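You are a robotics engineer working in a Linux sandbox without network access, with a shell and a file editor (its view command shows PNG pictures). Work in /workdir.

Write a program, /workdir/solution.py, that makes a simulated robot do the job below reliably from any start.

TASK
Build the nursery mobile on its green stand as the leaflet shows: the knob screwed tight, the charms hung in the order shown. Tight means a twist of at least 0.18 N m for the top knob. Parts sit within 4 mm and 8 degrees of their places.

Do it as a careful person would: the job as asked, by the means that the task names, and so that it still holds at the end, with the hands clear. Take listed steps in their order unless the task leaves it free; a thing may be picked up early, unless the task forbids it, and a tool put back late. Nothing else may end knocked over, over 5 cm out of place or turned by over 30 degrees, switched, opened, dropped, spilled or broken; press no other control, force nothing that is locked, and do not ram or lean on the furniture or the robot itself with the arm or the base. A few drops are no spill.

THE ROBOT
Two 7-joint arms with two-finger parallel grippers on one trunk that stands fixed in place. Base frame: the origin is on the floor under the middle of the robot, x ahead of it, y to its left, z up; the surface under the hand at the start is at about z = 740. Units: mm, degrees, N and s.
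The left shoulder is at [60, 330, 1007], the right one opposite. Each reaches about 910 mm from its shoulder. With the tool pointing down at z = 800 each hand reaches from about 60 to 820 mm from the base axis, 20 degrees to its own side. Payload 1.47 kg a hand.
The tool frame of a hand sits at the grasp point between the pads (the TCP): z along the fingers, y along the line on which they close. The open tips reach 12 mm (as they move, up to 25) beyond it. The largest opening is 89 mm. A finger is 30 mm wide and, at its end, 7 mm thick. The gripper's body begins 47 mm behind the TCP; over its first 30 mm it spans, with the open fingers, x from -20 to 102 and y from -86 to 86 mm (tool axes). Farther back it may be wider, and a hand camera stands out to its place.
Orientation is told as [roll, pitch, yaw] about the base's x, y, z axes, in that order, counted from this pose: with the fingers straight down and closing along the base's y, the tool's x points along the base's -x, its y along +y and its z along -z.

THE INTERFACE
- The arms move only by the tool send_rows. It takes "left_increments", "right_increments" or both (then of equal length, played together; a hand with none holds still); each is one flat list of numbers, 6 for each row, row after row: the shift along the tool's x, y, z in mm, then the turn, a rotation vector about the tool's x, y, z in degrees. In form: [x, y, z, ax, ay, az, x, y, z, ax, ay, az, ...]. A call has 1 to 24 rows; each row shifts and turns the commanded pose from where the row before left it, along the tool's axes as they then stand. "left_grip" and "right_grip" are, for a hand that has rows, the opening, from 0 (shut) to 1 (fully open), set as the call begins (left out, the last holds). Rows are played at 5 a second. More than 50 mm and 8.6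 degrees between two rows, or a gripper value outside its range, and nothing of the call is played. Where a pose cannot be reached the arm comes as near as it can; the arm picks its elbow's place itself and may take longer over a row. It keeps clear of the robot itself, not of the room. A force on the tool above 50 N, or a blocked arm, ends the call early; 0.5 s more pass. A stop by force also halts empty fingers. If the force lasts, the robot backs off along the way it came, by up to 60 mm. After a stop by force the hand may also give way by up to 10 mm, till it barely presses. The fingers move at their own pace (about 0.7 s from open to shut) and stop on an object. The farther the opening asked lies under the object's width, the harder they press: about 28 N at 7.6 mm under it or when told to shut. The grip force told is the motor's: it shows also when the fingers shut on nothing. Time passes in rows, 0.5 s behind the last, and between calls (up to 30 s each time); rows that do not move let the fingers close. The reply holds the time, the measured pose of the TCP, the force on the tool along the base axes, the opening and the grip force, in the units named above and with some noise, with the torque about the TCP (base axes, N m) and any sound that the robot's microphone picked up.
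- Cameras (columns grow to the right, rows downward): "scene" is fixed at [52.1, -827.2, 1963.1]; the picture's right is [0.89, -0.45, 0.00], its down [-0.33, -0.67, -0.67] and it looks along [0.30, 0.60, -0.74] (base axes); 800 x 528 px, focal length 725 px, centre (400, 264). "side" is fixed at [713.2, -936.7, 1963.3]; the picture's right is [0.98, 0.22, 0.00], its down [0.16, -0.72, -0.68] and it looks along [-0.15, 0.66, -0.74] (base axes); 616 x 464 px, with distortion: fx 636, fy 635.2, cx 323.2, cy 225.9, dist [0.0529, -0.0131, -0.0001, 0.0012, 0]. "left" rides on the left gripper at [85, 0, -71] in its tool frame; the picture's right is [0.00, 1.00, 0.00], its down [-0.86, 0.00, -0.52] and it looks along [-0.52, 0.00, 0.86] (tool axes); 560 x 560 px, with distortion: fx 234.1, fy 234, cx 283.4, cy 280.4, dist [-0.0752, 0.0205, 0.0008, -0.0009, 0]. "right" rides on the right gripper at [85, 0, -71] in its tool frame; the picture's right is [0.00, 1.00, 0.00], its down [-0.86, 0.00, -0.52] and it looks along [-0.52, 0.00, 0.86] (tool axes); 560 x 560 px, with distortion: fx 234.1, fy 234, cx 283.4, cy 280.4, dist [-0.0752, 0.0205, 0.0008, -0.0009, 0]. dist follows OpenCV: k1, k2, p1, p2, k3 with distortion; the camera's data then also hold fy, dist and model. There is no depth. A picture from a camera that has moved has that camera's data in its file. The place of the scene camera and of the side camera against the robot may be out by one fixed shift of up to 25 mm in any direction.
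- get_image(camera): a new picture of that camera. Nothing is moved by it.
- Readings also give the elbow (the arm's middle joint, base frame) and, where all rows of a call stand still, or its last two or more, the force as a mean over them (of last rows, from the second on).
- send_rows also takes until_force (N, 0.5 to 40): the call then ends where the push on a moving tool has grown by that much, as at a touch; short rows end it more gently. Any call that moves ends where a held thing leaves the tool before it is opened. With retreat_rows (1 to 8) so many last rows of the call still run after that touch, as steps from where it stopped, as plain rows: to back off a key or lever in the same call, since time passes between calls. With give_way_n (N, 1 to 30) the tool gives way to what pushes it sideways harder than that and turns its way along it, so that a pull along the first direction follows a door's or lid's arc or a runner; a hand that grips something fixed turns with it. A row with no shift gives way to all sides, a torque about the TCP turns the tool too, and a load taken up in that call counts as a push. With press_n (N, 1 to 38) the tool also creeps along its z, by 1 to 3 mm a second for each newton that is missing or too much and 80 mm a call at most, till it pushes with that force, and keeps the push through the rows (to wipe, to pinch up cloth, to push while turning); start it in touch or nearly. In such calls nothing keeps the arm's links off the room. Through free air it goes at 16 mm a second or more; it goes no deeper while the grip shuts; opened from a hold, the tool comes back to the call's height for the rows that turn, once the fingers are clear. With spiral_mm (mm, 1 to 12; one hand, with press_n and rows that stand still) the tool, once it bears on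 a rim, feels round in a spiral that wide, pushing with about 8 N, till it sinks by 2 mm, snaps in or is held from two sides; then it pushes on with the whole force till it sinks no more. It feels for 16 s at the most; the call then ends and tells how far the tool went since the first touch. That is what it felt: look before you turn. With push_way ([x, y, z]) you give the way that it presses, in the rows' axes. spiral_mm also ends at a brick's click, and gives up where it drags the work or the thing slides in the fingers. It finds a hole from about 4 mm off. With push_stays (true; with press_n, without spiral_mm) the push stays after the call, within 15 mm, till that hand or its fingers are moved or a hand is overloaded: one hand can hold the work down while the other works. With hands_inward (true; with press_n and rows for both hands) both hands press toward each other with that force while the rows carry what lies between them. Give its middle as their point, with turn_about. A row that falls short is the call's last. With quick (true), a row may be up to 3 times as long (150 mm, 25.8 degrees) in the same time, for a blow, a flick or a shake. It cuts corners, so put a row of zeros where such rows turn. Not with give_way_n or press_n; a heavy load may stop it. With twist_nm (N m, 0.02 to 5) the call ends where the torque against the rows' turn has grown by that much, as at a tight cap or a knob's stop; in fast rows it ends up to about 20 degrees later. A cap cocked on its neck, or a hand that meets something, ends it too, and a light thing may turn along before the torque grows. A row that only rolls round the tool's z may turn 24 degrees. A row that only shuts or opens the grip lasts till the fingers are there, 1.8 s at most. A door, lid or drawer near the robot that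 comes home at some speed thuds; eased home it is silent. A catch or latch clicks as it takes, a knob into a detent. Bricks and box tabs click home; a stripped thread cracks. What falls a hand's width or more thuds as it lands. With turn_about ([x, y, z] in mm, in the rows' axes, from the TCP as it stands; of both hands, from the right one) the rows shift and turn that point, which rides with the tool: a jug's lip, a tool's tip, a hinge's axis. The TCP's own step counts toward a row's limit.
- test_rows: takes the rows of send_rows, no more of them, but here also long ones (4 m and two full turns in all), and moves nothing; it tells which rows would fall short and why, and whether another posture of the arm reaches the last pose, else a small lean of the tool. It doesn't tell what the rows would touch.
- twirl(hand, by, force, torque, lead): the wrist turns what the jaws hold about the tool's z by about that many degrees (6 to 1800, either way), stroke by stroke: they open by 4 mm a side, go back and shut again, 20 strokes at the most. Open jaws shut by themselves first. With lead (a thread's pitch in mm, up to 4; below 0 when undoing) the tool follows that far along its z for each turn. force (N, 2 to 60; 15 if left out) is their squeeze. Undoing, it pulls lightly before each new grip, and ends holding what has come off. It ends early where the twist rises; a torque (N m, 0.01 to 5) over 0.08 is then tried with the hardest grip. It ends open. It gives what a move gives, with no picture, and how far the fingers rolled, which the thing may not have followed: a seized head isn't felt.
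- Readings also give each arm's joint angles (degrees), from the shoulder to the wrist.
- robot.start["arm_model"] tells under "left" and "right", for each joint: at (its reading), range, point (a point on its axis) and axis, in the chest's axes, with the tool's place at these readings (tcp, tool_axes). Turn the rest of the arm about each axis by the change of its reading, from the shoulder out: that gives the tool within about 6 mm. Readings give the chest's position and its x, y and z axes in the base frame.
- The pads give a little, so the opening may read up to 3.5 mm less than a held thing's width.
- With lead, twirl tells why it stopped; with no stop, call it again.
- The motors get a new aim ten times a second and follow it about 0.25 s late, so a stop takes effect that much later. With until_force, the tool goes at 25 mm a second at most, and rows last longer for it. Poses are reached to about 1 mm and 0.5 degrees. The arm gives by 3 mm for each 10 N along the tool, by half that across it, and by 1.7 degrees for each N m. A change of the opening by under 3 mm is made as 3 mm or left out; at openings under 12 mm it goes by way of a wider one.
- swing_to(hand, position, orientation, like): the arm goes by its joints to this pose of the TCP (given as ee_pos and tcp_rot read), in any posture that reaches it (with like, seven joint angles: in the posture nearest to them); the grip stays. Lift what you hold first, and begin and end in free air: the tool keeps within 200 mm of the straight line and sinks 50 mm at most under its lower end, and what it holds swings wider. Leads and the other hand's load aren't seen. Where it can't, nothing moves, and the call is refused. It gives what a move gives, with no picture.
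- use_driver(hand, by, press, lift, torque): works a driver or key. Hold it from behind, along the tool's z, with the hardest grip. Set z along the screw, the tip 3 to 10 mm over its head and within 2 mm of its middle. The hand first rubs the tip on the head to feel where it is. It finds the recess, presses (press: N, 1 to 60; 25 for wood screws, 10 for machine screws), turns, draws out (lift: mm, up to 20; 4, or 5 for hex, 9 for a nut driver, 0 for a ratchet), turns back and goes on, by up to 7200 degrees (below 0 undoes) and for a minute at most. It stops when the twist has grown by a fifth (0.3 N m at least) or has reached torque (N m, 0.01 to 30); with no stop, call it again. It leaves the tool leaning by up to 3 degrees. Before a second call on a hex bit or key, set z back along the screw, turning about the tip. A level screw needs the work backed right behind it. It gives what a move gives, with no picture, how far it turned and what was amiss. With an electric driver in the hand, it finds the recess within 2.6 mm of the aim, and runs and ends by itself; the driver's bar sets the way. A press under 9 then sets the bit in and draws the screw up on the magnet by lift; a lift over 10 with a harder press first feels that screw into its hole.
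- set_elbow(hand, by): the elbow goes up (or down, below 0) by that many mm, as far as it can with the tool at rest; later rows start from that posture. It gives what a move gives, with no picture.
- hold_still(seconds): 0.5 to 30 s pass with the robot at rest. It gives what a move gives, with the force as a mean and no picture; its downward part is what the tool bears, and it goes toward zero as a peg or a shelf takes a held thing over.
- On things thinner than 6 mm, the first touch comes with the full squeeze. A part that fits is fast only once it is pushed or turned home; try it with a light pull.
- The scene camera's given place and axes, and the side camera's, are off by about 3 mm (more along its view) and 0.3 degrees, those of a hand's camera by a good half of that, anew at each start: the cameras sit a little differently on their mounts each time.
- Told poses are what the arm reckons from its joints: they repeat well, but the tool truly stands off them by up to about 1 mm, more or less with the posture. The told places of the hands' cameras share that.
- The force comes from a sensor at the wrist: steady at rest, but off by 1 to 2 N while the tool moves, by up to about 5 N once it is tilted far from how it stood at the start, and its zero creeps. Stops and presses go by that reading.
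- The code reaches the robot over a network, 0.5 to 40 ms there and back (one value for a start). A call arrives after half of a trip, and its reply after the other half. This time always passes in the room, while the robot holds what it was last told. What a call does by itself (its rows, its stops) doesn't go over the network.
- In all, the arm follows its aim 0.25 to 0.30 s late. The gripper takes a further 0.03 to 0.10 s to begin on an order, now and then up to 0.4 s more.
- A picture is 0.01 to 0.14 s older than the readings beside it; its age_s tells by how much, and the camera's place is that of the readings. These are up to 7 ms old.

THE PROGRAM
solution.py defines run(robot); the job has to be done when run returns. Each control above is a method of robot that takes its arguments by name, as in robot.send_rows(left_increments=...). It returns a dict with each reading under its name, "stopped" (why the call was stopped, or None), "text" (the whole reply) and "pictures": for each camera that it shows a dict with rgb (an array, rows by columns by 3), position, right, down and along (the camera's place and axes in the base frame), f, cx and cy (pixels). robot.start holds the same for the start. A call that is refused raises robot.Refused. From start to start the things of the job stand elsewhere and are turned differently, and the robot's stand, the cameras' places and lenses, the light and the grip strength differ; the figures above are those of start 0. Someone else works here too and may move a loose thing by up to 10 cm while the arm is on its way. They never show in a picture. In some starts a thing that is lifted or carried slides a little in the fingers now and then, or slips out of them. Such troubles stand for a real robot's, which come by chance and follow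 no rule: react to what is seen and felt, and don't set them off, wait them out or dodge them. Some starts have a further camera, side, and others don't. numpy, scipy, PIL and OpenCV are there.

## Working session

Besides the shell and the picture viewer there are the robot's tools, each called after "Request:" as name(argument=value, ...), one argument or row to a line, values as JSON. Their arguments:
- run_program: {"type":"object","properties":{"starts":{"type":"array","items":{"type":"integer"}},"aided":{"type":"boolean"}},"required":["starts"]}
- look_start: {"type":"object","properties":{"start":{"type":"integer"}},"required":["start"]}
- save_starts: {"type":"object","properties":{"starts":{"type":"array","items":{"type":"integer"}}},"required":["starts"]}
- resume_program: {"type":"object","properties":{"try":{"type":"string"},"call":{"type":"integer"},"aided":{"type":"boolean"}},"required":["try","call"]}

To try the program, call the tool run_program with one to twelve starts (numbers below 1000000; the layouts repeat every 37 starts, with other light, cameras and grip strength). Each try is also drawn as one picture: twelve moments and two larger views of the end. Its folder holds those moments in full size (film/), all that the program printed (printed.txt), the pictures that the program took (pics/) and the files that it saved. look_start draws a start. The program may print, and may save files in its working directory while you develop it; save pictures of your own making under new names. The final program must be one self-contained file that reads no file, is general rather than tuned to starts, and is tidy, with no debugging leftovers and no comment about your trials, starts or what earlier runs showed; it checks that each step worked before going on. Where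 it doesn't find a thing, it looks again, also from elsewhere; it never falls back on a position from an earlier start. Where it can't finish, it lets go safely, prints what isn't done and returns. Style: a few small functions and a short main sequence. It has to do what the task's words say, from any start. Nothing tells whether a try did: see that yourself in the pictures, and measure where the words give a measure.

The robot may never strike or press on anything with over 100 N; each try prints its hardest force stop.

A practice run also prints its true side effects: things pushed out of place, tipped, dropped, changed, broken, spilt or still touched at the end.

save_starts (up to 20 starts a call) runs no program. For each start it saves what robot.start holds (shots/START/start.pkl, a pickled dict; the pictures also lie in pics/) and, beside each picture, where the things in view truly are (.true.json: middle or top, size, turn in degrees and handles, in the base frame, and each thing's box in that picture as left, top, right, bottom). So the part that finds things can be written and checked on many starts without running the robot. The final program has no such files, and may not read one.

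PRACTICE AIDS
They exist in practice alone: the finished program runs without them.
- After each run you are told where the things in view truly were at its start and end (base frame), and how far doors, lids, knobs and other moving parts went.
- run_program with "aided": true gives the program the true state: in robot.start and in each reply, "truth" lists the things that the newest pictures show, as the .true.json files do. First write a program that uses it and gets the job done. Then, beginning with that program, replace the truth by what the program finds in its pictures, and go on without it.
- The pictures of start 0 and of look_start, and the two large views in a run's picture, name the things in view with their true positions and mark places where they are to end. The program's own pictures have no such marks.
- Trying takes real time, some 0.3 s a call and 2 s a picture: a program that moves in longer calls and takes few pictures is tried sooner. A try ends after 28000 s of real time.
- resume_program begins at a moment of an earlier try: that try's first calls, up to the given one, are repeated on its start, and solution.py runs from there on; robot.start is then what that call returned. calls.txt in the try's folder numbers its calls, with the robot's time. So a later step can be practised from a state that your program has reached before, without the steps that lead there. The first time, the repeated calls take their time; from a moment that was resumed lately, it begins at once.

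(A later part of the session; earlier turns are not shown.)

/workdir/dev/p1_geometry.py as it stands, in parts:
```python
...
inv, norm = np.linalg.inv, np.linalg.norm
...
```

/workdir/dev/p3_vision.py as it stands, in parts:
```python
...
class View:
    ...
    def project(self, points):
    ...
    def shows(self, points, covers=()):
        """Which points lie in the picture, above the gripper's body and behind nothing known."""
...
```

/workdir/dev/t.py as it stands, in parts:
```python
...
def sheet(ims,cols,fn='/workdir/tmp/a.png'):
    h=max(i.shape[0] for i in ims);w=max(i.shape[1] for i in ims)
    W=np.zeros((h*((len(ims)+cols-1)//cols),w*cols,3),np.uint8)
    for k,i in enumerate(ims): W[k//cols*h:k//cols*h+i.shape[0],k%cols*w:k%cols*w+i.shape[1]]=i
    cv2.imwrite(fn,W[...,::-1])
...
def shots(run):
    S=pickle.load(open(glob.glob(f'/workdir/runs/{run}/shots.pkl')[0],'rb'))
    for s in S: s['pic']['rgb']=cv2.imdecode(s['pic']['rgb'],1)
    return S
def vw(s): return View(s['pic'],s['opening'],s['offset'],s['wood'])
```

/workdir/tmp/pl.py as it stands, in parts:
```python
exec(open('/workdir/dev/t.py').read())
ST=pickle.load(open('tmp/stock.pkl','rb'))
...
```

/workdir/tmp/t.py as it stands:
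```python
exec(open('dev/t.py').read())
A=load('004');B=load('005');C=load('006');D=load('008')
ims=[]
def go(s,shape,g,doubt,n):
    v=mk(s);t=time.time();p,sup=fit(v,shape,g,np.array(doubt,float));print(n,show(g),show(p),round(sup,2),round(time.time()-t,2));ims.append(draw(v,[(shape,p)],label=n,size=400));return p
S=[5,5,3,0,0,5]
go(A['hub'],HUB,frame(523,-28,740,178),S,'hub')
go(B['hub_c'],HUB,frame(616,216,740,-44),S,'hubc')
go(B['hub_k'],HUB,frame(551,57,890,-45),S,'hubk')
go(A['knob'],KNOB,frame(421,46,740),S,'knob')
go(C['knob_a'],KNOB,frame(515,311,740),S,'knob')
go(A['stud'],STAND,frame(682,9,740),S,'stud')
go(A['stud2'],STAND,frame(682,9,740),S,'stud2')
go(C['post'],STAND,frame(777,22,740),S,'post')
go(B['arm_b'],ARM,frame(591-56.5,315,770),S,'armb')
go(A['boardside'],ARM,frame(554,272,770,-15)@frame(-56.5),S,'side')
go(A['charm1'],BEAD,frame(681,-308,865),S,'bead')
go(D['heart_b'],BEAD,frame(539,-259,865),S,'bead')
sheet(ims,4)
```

```bash
cd /workdir; cat > tmp/m.py <<'EOF'
exec(open('/workdir/dev/t.py').read())
ims=[]
for run,p,lo in (('013_start0',(447,162,753),32),('014_start8',(379,138,757),35),('014_start11',(715,396,766),38),('014_start12',(589,165,746),25),('014_start14',(722,206,753),34),('014_start16',(494,-346,751),51),('014_start17',(687,358,766),34)):
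    S=shots(run); c=[]
    for k in range(lo,len(S)):
        v=vw(S[k]); P=np.array([p],float)
        if v.shows(P)[0]: c.append((norm(v.eye[:3,3]-P[0]),k,v))
    d,k,v=min(c,key=lambda x:x[0]); u=v.project(P)[0]; r=int(110*234/d)
    im=cv2.resize(cv2.getRectSubPix(S[k]['pic']['rgb'],(2*r,2*r),tuple(map(float,u))),(300,300),interpolation=cv2.INTER_CUBIC)
    cv2.putText(im,run,(2,11),0,0.4,(255,255,0),1); ims.append(im)
sheet(ims,4)
EOF
python3 tmp/m.py; sed -n '/plan star/,$p' runs/014_start10/log.txt | cut -c1-200 | head -12; grep -B6 -m1 "did not close" runs/014_start11/log.txt | cut -c1-200; grep -B4 -m1 "TROUBLE #11" runs/014_start10/log.txt | cut -c1-200; grep -B5 -m1 "TROUBLE #45" runs/014_start11/log.txt | cut -c1-200
```

```text
 689.7 c366  plan star [ 619.2 -303.   865.    21.8] right lean 15 twist 19 -> -11
 694.2 c369   refit #69 star score 0.98 sup 1.00 [ 616.8 -303.1  865.    21.8    0.    -0. ] d [-2.2  0.8 -0.  -0.   0.  -0. ]
 698.0 c373   refit #70 star score 1.00 sup 1.00 [ 616.9 -302.9  865.    21.8    0.    -0. ] d [ 0.2  0.2 -0.  -0.   0.   0. ]
 713.4 c385   refit #71 hub score 0.91 sup 0.91 [537.9  38.1 890.   11.7   0.   -0. ] d [ 0.2 -0.7 -0.  -0.2  0.  -0. ]
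 713.4 c385   refit #71 arm score 0.95 sup 0.95 [541.5  20.4 912.  -77.7  -0.   -0. ] d [ 0.1 -0.1  0.   0.7 -0.  -0. ]
 720.6 c387     send_rows right {'until_force': 6.0} [ 571.8 -133.7  991.3] F [0.3, -0.7, 0.6] w 15.6 J [  3   4  19 113  -4  48  12] stopped in row 11 (right hand): the force on the tool changed by a
 720.6 c387 TROUBLE #71 ('the right hand met something on its way',) ['build', 'hang_charm', 'feel'] last match 0.95
 747.5 c405  stock stand [539  36 740   0] hub [539  36 890  12] knob [538  34 921  12] arm [557  40 912  12] arm [543  19 912 -78] arm [535  54 912 102] arm [ 521   33  912 -167] heart [420  11 920  
 753.3 c407   refit #78 hub score 0.92 sup 0.92 [538.   37.8 890.   11.5   0.   -0. ] d [-0.9  1.7 -0.   0.   0.  -0. ]
 753.3 c407   refit #78 arm score 0.96 sup 0.96 [541.4  20.  912.  -77.7  -0.   -0. ] d [ 0.1 -0.2  0.   0.8 -0.  -0. ]
 760.4 c409     send_rows right {'until_force': 6.0} [ 571.6 -134.2  991. ] F [0.3, -0.2, 1.1] w 15.6 J [ -4   4  27 114  -5  48  12] stopped in row 12 (right hand): the force on the tool changed by a
 760.4 c409 TROUBLE #78 ('the right hand met something on its way',) ['build', 'hang_charm', 'feel'] last match 0.96
  10.8 c6   calibrate left [-0.8  1.8  3.6] 0.87
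  12.7 c8   calibrate right [ 1.3 -0.2 -0.9] 0.87
  30.3 c22  stock stand [599 -50 740   2] hub [566 348 740  52] knob [755   9 740   0] arm [673 341 770   7] arm [667 392 770   7] arm [680 292 770   7] arm [686 243 770   7] heart [ 691 -328  865  -1
  30.3 c22  plan hub [566.  348.4 740.   52.5] left lean 15 twist -40 -> -43
  46.6 c25   refit #8 hub score 0.91 sup 0.91 [565.3 346.9 740.   52.7  -0.    0. ] d [-1.6 -0.4  0.   0.3 -0.   0. ]
  56.0 c29   refit #9 hub score 0.99 sup 0.99 [564.6 347.3 740.   52.3  -0.    0. ] d [-0.1  0.9  0.  -0.4  0.   0. ]
  60.9 c32 TROUBLE #9 ('the fingers did not close on the hub',) ['build', 'fit_hub', 'fetch'] last match 0.99
  48.8 c25   refit #8 stand score 0.93 sup 0.93 [714.   23.4 740.   -0.7   0.   -0. ] d [ 0.5 -2.   0.   0.  -0.  -0. ]
  53.0 c28   refit #9 stand score 0.96 sup 0.96 [714.1  22.4 740.   -0.7   0.   -0. ] d [ 0.1 -1.   0.  -0.   0.  -0. ]
  67.1 c38   load #10 stand w 25.6 sup 0.94 d [-1.8  0.7  0.8  0.   0.8  0.4]
  69.2 c39     send_rows left {'until_force': 9} [531.3  62.6 896.9] F [-0.1, 0.2, -10.2] w 25.6 J [ 14   9  16 124  -5  32   2] stopped in row 7 (left hand): the force on the tool changed by as much 
  75.2 c44 TROUBLE #11 ('the stand is not where it should be',) ['build', 'set_stand', 'confirm', 'sight'] last match 0.15
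 307.5 c196  stock stand [599 -49 740  -2] hub [599 -49 890  11] knob [755  10 740  -1] arm [662 387 770   9] arm [617 -48 911   7] arm [ 581  -55  911 -166] arm [603 -68 912 -80] heart [ 691 -328  86
 307.5 c196  plan arm [662.1 386.9 770.    9.1] left lean 0 twist 3 -> 132
 321.4 c199   refit #44 arm score 0.77 sup 0.77 [660.8 387.1 770.    9.1  -0.    0. ] d [-1.2  0.5 -0.  -0.   0.   0. ]
 328.8 c202   refit #45 arm score 0.94 sup 0.94 [659.5 386.6 770.    9.1   0.    0. ] d [-1.4 -0.3 -0.  -0.   0.   0. ]
 332.5 c204     send_rows left {'until_force': 6.0} [700.2 392.9 794.5] F [0.2, 0.2, 1.2] w 33.9 J [-5 45  0 80  0 55  4] stopped in row 5 (left hand): the force on the tool changed by as much as was 
 332.5 c204 TROUBLE #45 ('the left hand met something on its way',) ['build', 'fit_arm', 'fetch', 'feel'] last match 0.94
```

View /workdir/tmp/a.png

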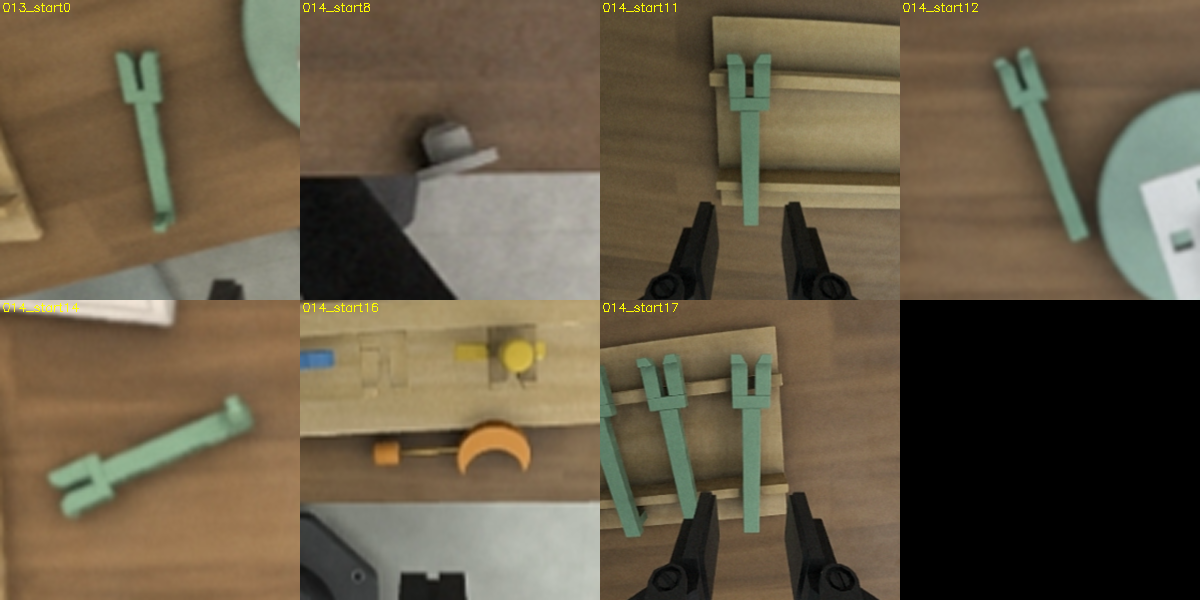

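```bash
cd /workdir; wc -l dev/p*.py dev/dbg.py; cat dev/p1_geometry.py dev/p2_parts.py
```

```text
  177 dev/p1_geometry.py
   89 dev/p2_parts.py
  151 dev/p3_vision.py
  146 dev/p4_hands.py
  181 dev/p5_bench.py
  104 dev/p6_plan.py
  226 dev/p7_steps.py
   76 dev/dbg.py
 1150 total
"""Builds the nursery mobile: hub on the post, four arms, top knob, four charms.

Things are found with the hand cameras: a colour template gives a first guess and the edges of a
3-D model refine it. Poses are 4 x 4 matrices in the base frame; units are mm, degrees and N.
"""
from collections import namedtuple
from functools import lru_cache
from itertools import product

import cv2
import numpy as np
from scipy.spatial import ConvexHull
from scipy.spatial.transform import Rotation

TABLE = 740.0
inv, norm = np.linalg.inv, np.linalg.norm


class Trouble(Exception):
    """A step did not work out."""


# ---------------------------------------------------------------- poses

def frame(x=0.0, y=0.0, z=0.0, yaw=0.0, pitch=0.0, roll=0.0):
    angles = np.radians([yaw, pitch, roll])
    (cy, cp, cr), (sy, sp, sr) = np.cos(angles), np.sin(angles)
    return np.array([[cy * cp, cy * sp * sr - sy * cr, cy * sp * cr + sy * sr, x],
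                     [sy * cp, sy * sp * sr + cy * cr, sy * sp * cr - cy * sr, y],
                     [-sp, cp * sr, cp * cr, z], [0, 0, 0, 1]])


def tool(x, y, z, heading=0.0, lean=0.0):
    """Tool pose with the camera's side towards heading and the fingers leaning that way."""
    return frame(x, y, z, heading, -lean, 180)


def apply(pose, points):
    return np.asarray(points, float) @ pose[:3, :3].T + pose[:3, 3]


def raised(pose, by):
    return frame(z=by) @ pose


def at_height(pose, z):
    return raised(pose, z - pose[2, 3])


def yaw_of(pose):
    """Heading of a frame, read from its y axis so that a pitch leaves it unchanged."""
    return np.degrees(np.arctan2(-pose[0, 1], pose[1, 1]))


def level(pose):
    return frame(*pose[:3, 3], yaw_of(pose))


def bearing(vector):
    return np.degrees(np.arctan2(vector[1], vector[0]))


def wrap(angle, period=360.0):
    return (angle + period / 2) % period - period / 2


def distance(a, b):
    return norm(a[:3, 3] - b[:3, 3])


def turn_between(a, b):
    """The turn from pose a to pose b as a rotation vector in a's axes."""
    return Rotation.from_matrix(a[:3, :3].T @ b[:3, :3]).as_rotvec(degrees=True)


def tilt_of(pose):
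    return np.degrees(np.arccos(np.clip(pose[2, 2], -1, 1)))


def nudged(pose, change, axes):
    """The pose shifted and turned about its own origin by six numbers given in these axes."""
    new = pose.copy()
    new[:3, :3] = Rotation.from_rotvec(axes @ change[3:], degrees=True).as_matrix() @ pose[:3, :3]
    new[:3, 3] += axes @ change[:3]
    return new


# ---------------------------------------------------------------- shapes

def box(xs, ys, zs):
    """All points with these coordinates: a box's corners, or a grid."""
    return np.stack(np.meshgrid(xs, ys, zs, indexing='ij'), -1).reshape(-1, 3).astype(float)


def circle(radius, x=0.0, y=0.0, count=20):
    a = np.arange(count) * 2 * np.pi / count
    return np.c_[x + radius * np.cos(a), y + radius * np.sin(a)]


def lathe(*profile):
    """Convex solid of revolution about z from (radius, height) pairs."""
    count = int(np.clip(2.5 * max(r for r, _ in profile), 16, 48))
    return np.vstack([np.c_[circle(r, count=count), np.full(count, z)] for r, z in profile])


def hull_edges(solid, spacing):
    """Rows of point, tangent and the two face normals, sampled along a solid's edges."""
    hull = ConvexHull(solid)
    normals = hull.equations[:, :3]
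    rows = []
    for i, neighbours in enumerate(hull.neighbors):
        for k, j in enumerate(neighbours):
            if j > i and normals[i] @ normals[j] < 0.99999:
                a, b = solid[np.delete(hull.simplices[i], k)]
                count = max(1, round(norm(b - a) / spacing))
                rows += [np.r_[a + (b - a) * (s + 0.5) / count, (b - a) / norm(b - a), normals[i], normals[j]]
                         for s in range(count)]
    return np.array(rows).reshape(-1, 4, 3)


class Shape:
    """A union of convex solids, with flat marks on it, sampled along its edges and inside."""

    def __init__(self, solids, marks=(), spacing=2.5):
        self.solids = list(solids)
        self.planes = [np.unique(ConvexHull(s).equations.round(5), axis=0) for s in self.solids]
        edges = [self.exposed(hull_edges(s, spacing), k) for k, s in enumerate(self.solids)]
        self.edges = np.vstack(edges + [hull_edges(m, spacing) for m in marks])
        self.skin = self.edges[::1 + len(self.edges) // 400, 0]
        corners = np.vstack(self.solids)
        grid = box(*np.linspace(corners.min(0), corners.max(0), 24).T)
        self.core = grid[self.gaps(grid) < -1.5][::3]

    def exposed(self, edges, own):
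        """Drops the seams, where one of an edge's faces lies against another solid."""
        point, _, a, b = edges.transpose(1, 0, 2)
        buried = np.zeros(len(edges), bool)
        for k, planes in enumerate(self.planes):
            for probe in (point + 0.3 * a - 0.2 * b, point + 0.3 * b - 0.2 * a):
                buried |= (k != own) & (probe @ planes[:, :3].T + planes[:, 3] < 0).all(1)
        return edges[~buried]

    def gaps(self, points):
        """About how far each point lies outside the shape."""
        return np.min([(points @ planes[:, :3].T + planes[:, 3]).max(1) for planes in self.planes], axis=0)

    def hides(self, points, eye, margin):
        """Which points are hidden from the eye by the solids, grown by margin."""
        hidden = np.zeros(len(points), bool)
        for planes in self.planes:
            start = points @ planes[:, :3].T + planes[:, 3] - margin
            rate = (eye - points) @ planes[:, :3].T
            crossing = -start / np.where(abs(rate) < 1e-9, 1e-9, rate)
            enters = np.where(rate < 0, crossing, 0).max(1).clip(0)
            leaves = np.where(rate >= 0, crossing, 1).min(1).clip(None, 1)
            hidden |= enters < leaves
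        return hidden

    def outline(self, eye):
        """Points and tangents of the creases and contours that the eye sees."""
        point, tangent, a, b = self.edges.transpose(1, 0, 2)
        front_a, front_b = (((eye - point) * n).sum(1) > 0 for n in (a, b))
        keep = (front_a != front_b) | (front_a & ((a * b).sum(1) < 0.8))
        point, tangent = point[keep], tangent[keep]
        keep = ~self.hides(point, eye, -0.25)
        return point[keep], tangent[keep]


def gap(shape, pose, others):
    """The least room between a placed shape and other (shape, pose) pairs."""
    least = np.inf
    for other, place in others:
        relative = inv(place) @ pose
        least = min(least, other.gaps(apply(relative, shape.skin)).min(),
                    shape.gaps(apply(inv(relative), other.skin)).min())
    return least


# ---------------------------------------------------------------- the kit and the gripper

def hole(x, y, half):
    return box((x - half, x + half), (y - half, y + half), (21.95, 22.05))


def arm_solids():
    solids = [box((-7, 88), (-6, 6), (0, 8)), box((88, 96), (-12, 12), (0, 8)), box((-4, 4), (-4, 4), (-17, 0))]
    for s in (-1, 1):
        lip = [(114, 2.5 * s), (114, 12 * s), (120, 12 * s), (120, 6 * s)]
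        solids += [box((96, 114), (2.5 * s, 12 * s), (0, 8)),
                   np.array([(x, y, z) for x, y in lip for z in (0, 11)], float)]
    return solids


def star_pieces():
    outer, inner = circle(29, count=10)[:, ::-1], circle(14.5, count=10)[:, ::-1]
    return [np.array([(0, 0), inner[k - 1], outer[k], inner[k + 1]]) + (0, -67) for k in range(0, 10, 2)]


def moon_pieces():
    t = np.linspace(-1, 1, 11)
    outer = 25 * np.c_[np.cos(2.12 * t), np.sin(2.12 * t)] + (-6, -69)
    inner = 21.5 * np.c_[np.cos(1.46 * t), np.sin(1.46 * t)] + (-21.5, -69)
    return [np.r_[outer[k:k + 2], inner[k:k + 2]] for k in range(10)]


def charm_shape(pieces):
    """Bead, stem and the 8 mm plate, whose convex pieces are given as (y, z) outlines."""
    plate = [np.array([(x, y, z) for x in (-4, 4) for y, z in piece]) for piece in pieces]
    return Shape([*BEAD.solids, lathe((1.5, -46), (1.5, 0)), *plate])


def tip_reach(opening):
    """How far the fingertips stand beyond the TCP; the fingers swing on 55 mm links."""
    return np.sqrt(55 ** 2 - (opening / 2 - 8.5) ** 2) - 30


@lru_cache(maxsize=None)
def fingers_only(opening):
    tip, half = tip_reach(opening), opening / 2
    return Shape([box((-16, 16), (s * half, s * (half + 7)), (tip - 36, tip)) for s in (-1, 1)]
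                 + [box((-14, 14), (s * (half + 2), s * (half + 24)), (-47, tip - 30)) for s in (-1, 1)], spacing=8)


@lru_cache(maxsize=None)
def gripper(opening):
    """Fingers, body, wrist and camera in the tool frame."""
    half = opening / 2 + 42
    return Shape([*fingers_only(opening).solids, box((-20, 20), (-half, half), (-77, -47)),
                  box((-40, 40), (-56, 56), (-250, -70)), box((40, 112), (-25, 25), (-120, -47))], spacing=8)


def open_finger_edges():
    """The edges of the open fingers that stand out against the table, as thin wires."""
    edges = [((-12, 44.45, 10.2), (12, 44.45, 10.2)), ((-14, 44.45, -20), (-14, 44.45, 8)),
             ((16, 51.45, -3), (16, 51.45, 10)), ((16, 47, 11.3), (16, 50.5, 11.3))]
    speck = box(*[(-0.02, 0.02)] * 3)
    return Shape(np.r_[speck + a, speck + b] * (1, s, 1) for a, b in edges for s in (-1, 1))


STAND = Shape([lathe((75, 0), (75, 20), (74.3, 22), (73, 23.3), (71, 24)), lathe((8, 24), (8, 137)),
               lathe((8, 137), (13, 145), (13, 150)), lathe((5, 150), (5, 170), (4, 171)),
               lathe((4, 171), (4, 187.5), (3, 189))])
POST = Shape(STAND.solids[2:], spacing=1.5)
HUB = Shape([box((-28, 28), (-28, 28), (0, 22))], [hole(0, 0, 5.3)] + [hole(x, y, 4.3) for x, y in circle(18, count=4)])
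ARM = Shape(arm_solids())
KNOB = Shape([lathe((25, 0), (25, 7)), lathe((14, 7), (14, 25), (8, 31))])
BEAD = Shape([lathe((6, 0), (7, 0.3), (7.7, 1), (8, 2), (8, 16), (7.7, 17), (7, 17.7), (6, 18))])
CHARMS = {'heart': charm_shape([np.r_[circle(14, y, -60), [(0, -93)]] for y in (-12, 12)]),
          'moon': charm_shape(moon_pieces()),
          'cloud': charm_shape([circle(16, 0, -61), circle(13, -17, -70),
                                np.r_[circle(12, 18, -72), circle(12, -16, -72)]]),
          'star': charm_shape(star_pieces())}
SLOTS = (99, 33, -33, -99)                     # where the charms hang along their rack
BEAD_ROW = Shape(BEAD.solids[0] + (0, y, 0) for y in SLOTS)
LEAFLET = Shape([np.r_[box((0, 20), (-210, 210), [0]), box([20], (-210, 210), [40])],
                 np.r_[box((20, 134), (-210, 210), [0]), box([20], (-210, 210), [40]), box([134], (-210, 210), [265])]],
                spacing=10)
RACK = Shape([box((-55, 35), (-135, 135), (-125, -110)), box((15, 31), (-120, 120), (-110, 3)),
              box((-18, 15), (-111, 111), (-8, 3))], spacing=10)
BOARD = Shape([box((-75, 75), (-100, 100), (0, 22))], spacing=10)
WALL = Shape([box((0, 1200), (0, 100), (0, 800))], spacing=100)

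# Colours as the logarithms of red and blue over green, counted from those of the table's wood.
COLOURS = {'wood': [(0, 0), (-0.06, -0.1)], 'green': [(-0.33, 0.17), (-0.42, 0.09)], 'white': [(-0.18, 0.24)],
           'heart': [(0.24, 0.46)], 'moon': [(0.16, -0.36)], 'cloud': [(-0.59, 0.6)], 'star': [(-0.07, -0.55)]}
```

```bash
cd /workdir; cat dev/p3_vision.py dev/p4_hands.py
```

```text
# ---------------------------------------------------------------- vision

CAMERA = frame(85, 0, -71) @ frame(pitch=-31.13) @ frame(yaw=90)    # the hand camera in the tool frame


class View:
    """A hand camera's picture, its pose, and the things known to stand in front of it."""

    def __init__(self, picture, opening, offset=np.zeros(3), wood=None):
        self.eye = frame(*picture['position'])
        axes = np.array([picture['right'], picture['down'], picture['along']]).T
        self.eye[:3, :3] = Rotation.from_matrix(axes).as_matrix()
        self.tool = self.eye @ inv(CAMERA)
        self.eye[:3, 3] += self.tool[:3, :3] @ offset
        self.focal = np.array([picture['f'], picture.get('fy', picture['f'])])
        self.centre = np.array([picture['cx'], picture['cy']])
        self.distortion = picture.get('dist', np.zeros(5))
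        self.rgb = cv2.GaussianBlur(picture['rgb'].astype(np.float32) / 255, (0, 0), 0.7)
        self.lab = cv2.cvtColor(self.rgb, cv2.COLOR_RGB2Lab)
        self.near = [(fingers_only(round(opening)), self.tool)]
        self.wood = self.table_colour() if wood is None else wood
        red, green, blue = np.moveaxis(np.log(self.rgb + 0.01) - self.wood, -1, 0)
        misfit = [np.min([np.hypot(red - green - r, blue - green - b) for r, b in shades], axis=0)
                  for shades in COLOURS.values()]
        self.labels = np.where(green > -0.75, np.argmin(misfit, axis=0), -1)

    def project(self, points):
        local = (points - self.eye[:3, 3]) @ self.eye[:3, :3]
        x, y = np.moveaxis(local[..., :2] / np.maximum(local[..., 2:], 1e-3), -1, 0).clip(-3, 3)
        k1, k2, p1, p2, k3 = self.distortion
        r = x * x + y * y
        gain = 1 + r * (k1 + r * (k2 + r * k3))
        return np.stack([x * gain + 2 * p1 * x * y + p2 * (r + 2 * x * x),
                         y * gain + p1 * (r + 2 * y * y) + 2 * p2 * x * y], -1) * self.focal + self.centre

    def shows(self, points, covers=()):
        """Which points lie in the picture, above the gripper's body and behind nothing known."""
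        u, v = self.project(points).T
        seen = (u > 6) & (u < self.rgb.shape[1] - 6) & (v > 6) & (v < self.centre[1] + 0.66 * self.focal[1])
        for shape, pose in [*self.near, *covers]:
            back = inv(pose)
            seen[seen] = ~shape.hides(apply(back, points[seen]), apply(back, self.eye[:3, 3]), 1.0)
        return seen

    def pixels(self, image, points):
        u, v = self.project(points).round().astype(int).T
        return image[v.clip(0, len(image) - 1), u.clip(0, image.shape[1] - 1)]

    def table_colour(self):
        points = box(np.arange(500, 700, 5), np.arange(-500, 500, 5), [TABLE])
        return np.log(np.median(self.pixels(self.rgb, points[self.shows(points)]), axis=0) + 0.01)

    def coloured(self, points, colour, covers=()):
        """Which points are seen in this colour, or in one of several named in a string."""
        hit = np.isin(self.pixels(self.labels, points), [list(COLOURS).index(c) for c in colour.split()])
        hit[hit] = self.shows(points[hit], covers)
        return hit

    def edge_offsets(self, points, tangents, spread):
        """For model edge samples: pixel normals, offsets to the picture's edges and their contrast."""
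        pixel = self.project(points)
        along = self.project(points + 0.5 * tangents) - pixel
        along /= norm(along, axis=1, keepdims=True) + 1e-9
        normal = along[:, ::-1] * (1, -1)
        steps = np.arange(-2 * spread - 2, 2 * spread + 2.1, 0.5)
        profile = 0
        for side in (-1, 0, 1):
            grid = ((pixel + side * along)[:, None] + steps[:, None] * normal[:, None]).astype(np.float32)
            profile = profile + cv2.remap(self.lab, grid, None, cv2.INTER_CUBIC) / 3
        slope = norm(profile[:, 3:] - profile[:, :-3], axis=2) / 1.5
        before, middle, after = slope[:, :-2], slope[:, 1:-1], slope[:, 2:]
        where = steps[1:-4] + 0.75 + 0.25 * (before - after) / np.minimum(before - 2 * middle + after, -1e-6)
        merit = ((middle >= before) & (middle > after)) * np.tanh(middle / 6) * np.exp(-(where / spread) ** 2 / 2)
        best = np.arange(len(points)), merit.argmax(1)
        return normal, where[best].clip(-20, 20), middle[best] * (merit[best] > 0)


def fit(view, shape, guess, doubt, axes=np.eye(3), covers=(), spread=4.0):
    """Moves a shape from a guess, doubted by six deviations, onto the picture's edges.

    Returns the pose and the share of its visible edges that the picture bears out.
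    """
    change, support = np.zeros(6), 0.0
    stiffness = np.diag(1 / np.maximum(doubt, 1e-3) ** 2)
    for step, width in enumerate(np.geomspace(spread, 1.0, 9)):
        pose = nudged(guess, change, axes)
        if step % 3 == 0:
            points, tangents = shape.outline(apply(inv(pose), view.eye[:3, 3]))
            seen = view.shows(apply(pose, points), covers)
            if seen.sum() < max(10, 0.2 * len(points)):
                return guess, 0.0
            points, tangents = points[seen], tangents[seen]
        world = apply(pose, points)
        normal, offset, contrast = view.edge_offsets(world, tangents @ pose[:3, :3].T, width)
        pixel = view.project(world)
        slopes = np.array([((view.project(apply(nudged(guess, change + d, axes), points)) - pixel) * normal).sum(1)
                           for d in 0.1 * np.eye(6)]) * 10
        weight = np.tanh(contrast / 6) / (1 + (offset / width * 2) ** 2) * 300 / max(len(points), 40)
        change += np.linalg.solve(slopes * weight @ slopes.T + stiffness, slopes @ (weight * offset) - stiffness @ change)
        support = np.mean((contrast > 1.5) & (abs(offset) < 1.0))
    return nudged(guess, change, axes), support


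def match(view, shape, colour, guess, doubt, axes=np.eye(3), covers=(), spread=4.0):
    """Fits a shape and scores it from 0 to 1 by its edges and its colour; returns (score, pose)."""
    pose, support = fit(view, shape, guess, doubt, axes, covers, spread)
    core = apply(pose, shape.core)
    share = view.coloured(core, colour, covers).sum() / max(view.shows(core, covers).sum(), 1)
    return support * min(1.0, share / 0.8), pose


def best_of(trials, enough):
    """The best (score, pose) of a series, which is cut short by one that is good enough."""
    best = 0.0, None
    for trial in trials:
        if best[1] is None or trial[0] > best[0] + 0.03:
            best = trial
        if best[0] > enough:
            break
    return best


def template(solids, half, cell):
    """A kernel that rewards the solids' footprint and charges for a band around it."""
    inside = np.zeros((2 * half + 1, 2 * half + 1), np.uint8)
    for solid in solids:
        cv2.fillConvexPoly(inside, cv2.convexHull((solid[:, 1::-1] / cell + half).round().astype(np.int32)), 1)
    around = cv2.dilate(inside, np.ones((9, 9), np.uint8)) - inside
    return inside / inside.sum() - around / around.sum()


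def guesses(view, shape, colour, rests, area, covers=(), count=3, cell=2.5):
    """Poses where a shape, in one of its rests, best matches a patch of its colour.

    The rests are poses over the origin at one height; area is (x0, x1, y0, y1).
    """
    height = apply(rests[0], shape.solids[0])[:, 2].mean()
    layers = [[s for s in (apply(rest, s) for s in shape.solids) if abs(s[:, 2].mean() - height) < 25] for rest in rests]
    half = int(norm(np.vstack(layers[0])[:, :2], axis=1).max() / cell) + 6
    xs, ys = (np.arange(low - half * cell, high + half * cell, cell) for low, high in (area[:2], area[2:]))
    patch = view.coloured(box(xs, ys, [height]), colour, covers).reshape(len(xs), len(ys)).astype(np.float32)
    scores = [cv2.filter2D(patch, -1, template(solids, half, cell))[half:-half, half:-half] for solids in layers]
    best, which = np.max(scores, axis=0), np.argmax(scores, axis=0)
    xs, ys, poses = xs[half:-half], ys[half:-half], []
    while len(poses) < count and best.max() > 0.15:
        i, j = np.unravel_index(best.argmax(), best.shape)
        poses.append(frame(xs[i], ys[j]) @ rests[which[i, j]])
        best[np.hypot(xs[:, None] - xs[i], ys - ys[j]) < 16] = 0
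    return poses



# ---------------------------------------------------------------- the hands

CLEAR = 965.0       # the height at which fingers and loads pass over the work


def excess(value, easy, limit):
    """A cost that is 0 up to the easy value, 1 at the limit, and steep beyond it."""
    share = max(0.0, (value - easy) / (limit - easy))
    return share ** 2 + 15 * max(0.0, share - 1)


def heading_of(pose):
    return yaw_of(pose) + 180


def lean_of(pose):
    return 180 - tilt_of(pose)


def rows_between(start, goal, pace):
    """The rows of a straight move with an even turn."""
    turn = turn_between(start, goal)
    count = int(max(distance(start, goal) / pace, norm(turn) / 8)) + 1
    shift = apply(inv(start), goal[:3, 3]) / count
    return [np.r_[Rotation.from_rotvec(-turn * k / count, degrees=True).apply(shift), turn / count]
            for k in range(count)]


class Hand:
    """One arm with its gripper and its camera; load is the part it holds, at held in the tool frame."""

    def __init__(self, robot, side):
        self.robot, self.side, self.sign = robot, side, 1 if side == 'left' else -1
        self.shoulder = np.add(robot.start['chest position'], (60, 330 * self.sign, 0))
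        self.offset, self.wood, self.load, self.held = np.zeros(3), None, None, None
        self.note(robot.start)

    def note(self, reply):
        position, angles = reply[f'{self.side}_ee_pos'], reply[f'{self.side}_tcp_rot']
        self.pose = frame(*position, *angles[::-1]) @ np.diag([-1.0, 1, -1, 1])
        self.opening, self.stopped = reply[f'{self.side}_gripper_width'], reply.get('stopped')
        self.elbow = np.array(reply[f'{self.side}_elbow'])

    def azimuth(self, pose):
        return bearing(pose[:3, 3] - self.shoulder)

    def twist(self, pose):
        """About where the last joint stands at a pose."""
        return wrap(heading_of(pose) - self.azimuth(pose))

    def effort(self, pose):
        """0 for an easy pose; 1 near the end of the arm's reach or of the wrist's travel."""
        wrist = pose[:3, 3] - 247 * pose[:3, 2] - self.shoulder
        along = wrist @ pose[:3, 2]
        stretch = np.hypot(along, np.sqrt(wrist @ wrist - along ** 2) - 76)
        return excess(stretch, 600, 638) + excess(-stretch, -280, -220) + excess(abs(self.twist(pose)), 130, 160)

    def send(self, rows, **options):
        self.note(self.robot.send_rows(**{f'{self.side}_increments': np.ravel(rows).tolist()}, **options))
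        if self.load and self.opening < self.load.grip.width - 5:
            name, self.load = self.load.name, None
            raise Trouble(f'the {name} has slipped out of the fingers')

    def grip(self, opening):
        self.send(np.zeros(6), **{f'{self.side}_grip': min(opening / 89, 1.0)})

    def move(self, *goals, pace=40.0, **options):
        """Goes straight through the goals; tells whether it got there without a stop."""
        rows = [row for a, b in zip((self.pose, *goals), goals) for row in rows_between(a, b, pace)]
        for k in range(0, len(rows), 24):
            self.send(rows[k:k + 24], **options)
            if self.stopped:
                return False
        return True

    def settle(self, goal, within=0.4):
        """Takes out what is left of the way to a near goal."""
        for _ in range(4):
            if distance(self.pose, goal) < within and norm(turn_between(self.pose, goal)) < within:
                return
            self.move(goal, pace=20)
        if distance(self.pose, goal) > within + 2:
            raise Trouble(f'the {self.side} hand cannot reach its place')

    def feel(self, goal, force=6.0, within=1.0):
        """Goes gently to a goal that should be free."""
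        if not self.move(goal, pace=10, until_force=force):
            raise Trouble(f'the {self.side} hand met something on its way')
        self.settle(goal, within)

    def above(self, pose):
        """The pose raised until the fingers and the load pass over the work."""
        lowest = apply(pose, fingers_only(8).skin)[:, 2].min()
        if self.load:
            lowest = min(lowest, apply(pose @ self.held, self.load.shape.skin)[:, 2].min())
        return raised(pose, CLEAR - lowest)

    def travel(self, goal):
        """Rises clear of the work and goes to a pose up there, the way round that the wrist allows."""
        if self.above(self.pose)[2, 3] > self.pose[2, 3] + 3:
            self.move(self.above(self.pose), pace=25)
        middle = (self.pose + goal) / 2
        heading = self.azimuth(middle) + (self.twist(self.pose) + self.twist(goal)) / 2
        self.move(tool(*middle[:3, 3], heading, (lean_of(self.pose) + lean_of(goal)) / 2), goal)
        if abs(apply(inv(frame(*self.shoulder, self.azimuth(goal))), self.elbow)[1]) > 70:
            self.note(self.robot.set_elbow(hand=self.side, by=200))
        self.settle(goal, within=4)

    def swing(self, goal):
        """Goes by the joints to a pose ahead of the shoulder, with the elbow up."""
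        turn = Rotation.from_matrix(goal[:3, :3] * (-1, 1, -1)).as_euler('xyz', degrees=True)
        like = [-self.sign * self.azimuth(goal), -10, 0, 125, 0, 45, self.twist(goal)]
        self.note(self.robot.swing_to(hand=self.side, position=goal[:3, 3].tolist(), orientation=turn.tolist(),
                                      like=[float(angle) for angle in like]))

    def picture(self):
        return self.robot.get_image(camera=self.side)['pictures'][self.side]

    def look(self):
        view = View(self.picture(), self.opening, self.offset, self.wood)
        if self.load:
            view.near.append((self.load.shape, view.tool @ self.held))
        return view

    def calibrate(self):
        """Takes the camera's true place from the open fingers and its colour cast from the table."""
        view = View(self.picture(), self.opening)
        view.near, self.wood = [], view.wood
        pose, support = fit(view, open_finger_edges(), view.tool, [3, 3, 3, 0, 0, 0], view.tool[:3, :3], spread=7)
        if support > 0.6:
            self.offset = -apply(inv(view.tool), pose[:3, 3])
        return support > 0.6

    def look_at(self, pose, point):
        """Looks from above, with the tool turned as in pose, at a point beside the fingers."""
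        pose = self.above(pose)
        eye = pose @ CAMERA
        options = []
        for side, up in product((-0.35, 0.35), (0.12, 0.45)):
            ray = eye[:3, :3] @ (side, -up, 1)
            place = frame(*(point - eye[:3, 3] - ray * (point[2] - eye[2, 3]) / ray[2])) @ pose
            options.append((self.effort(place) + 2 * up + abs(place[1, 3]) / 2000, place))
        self.travel(min(options, key=lambda option: option[0])[1])
        return self.look()
```

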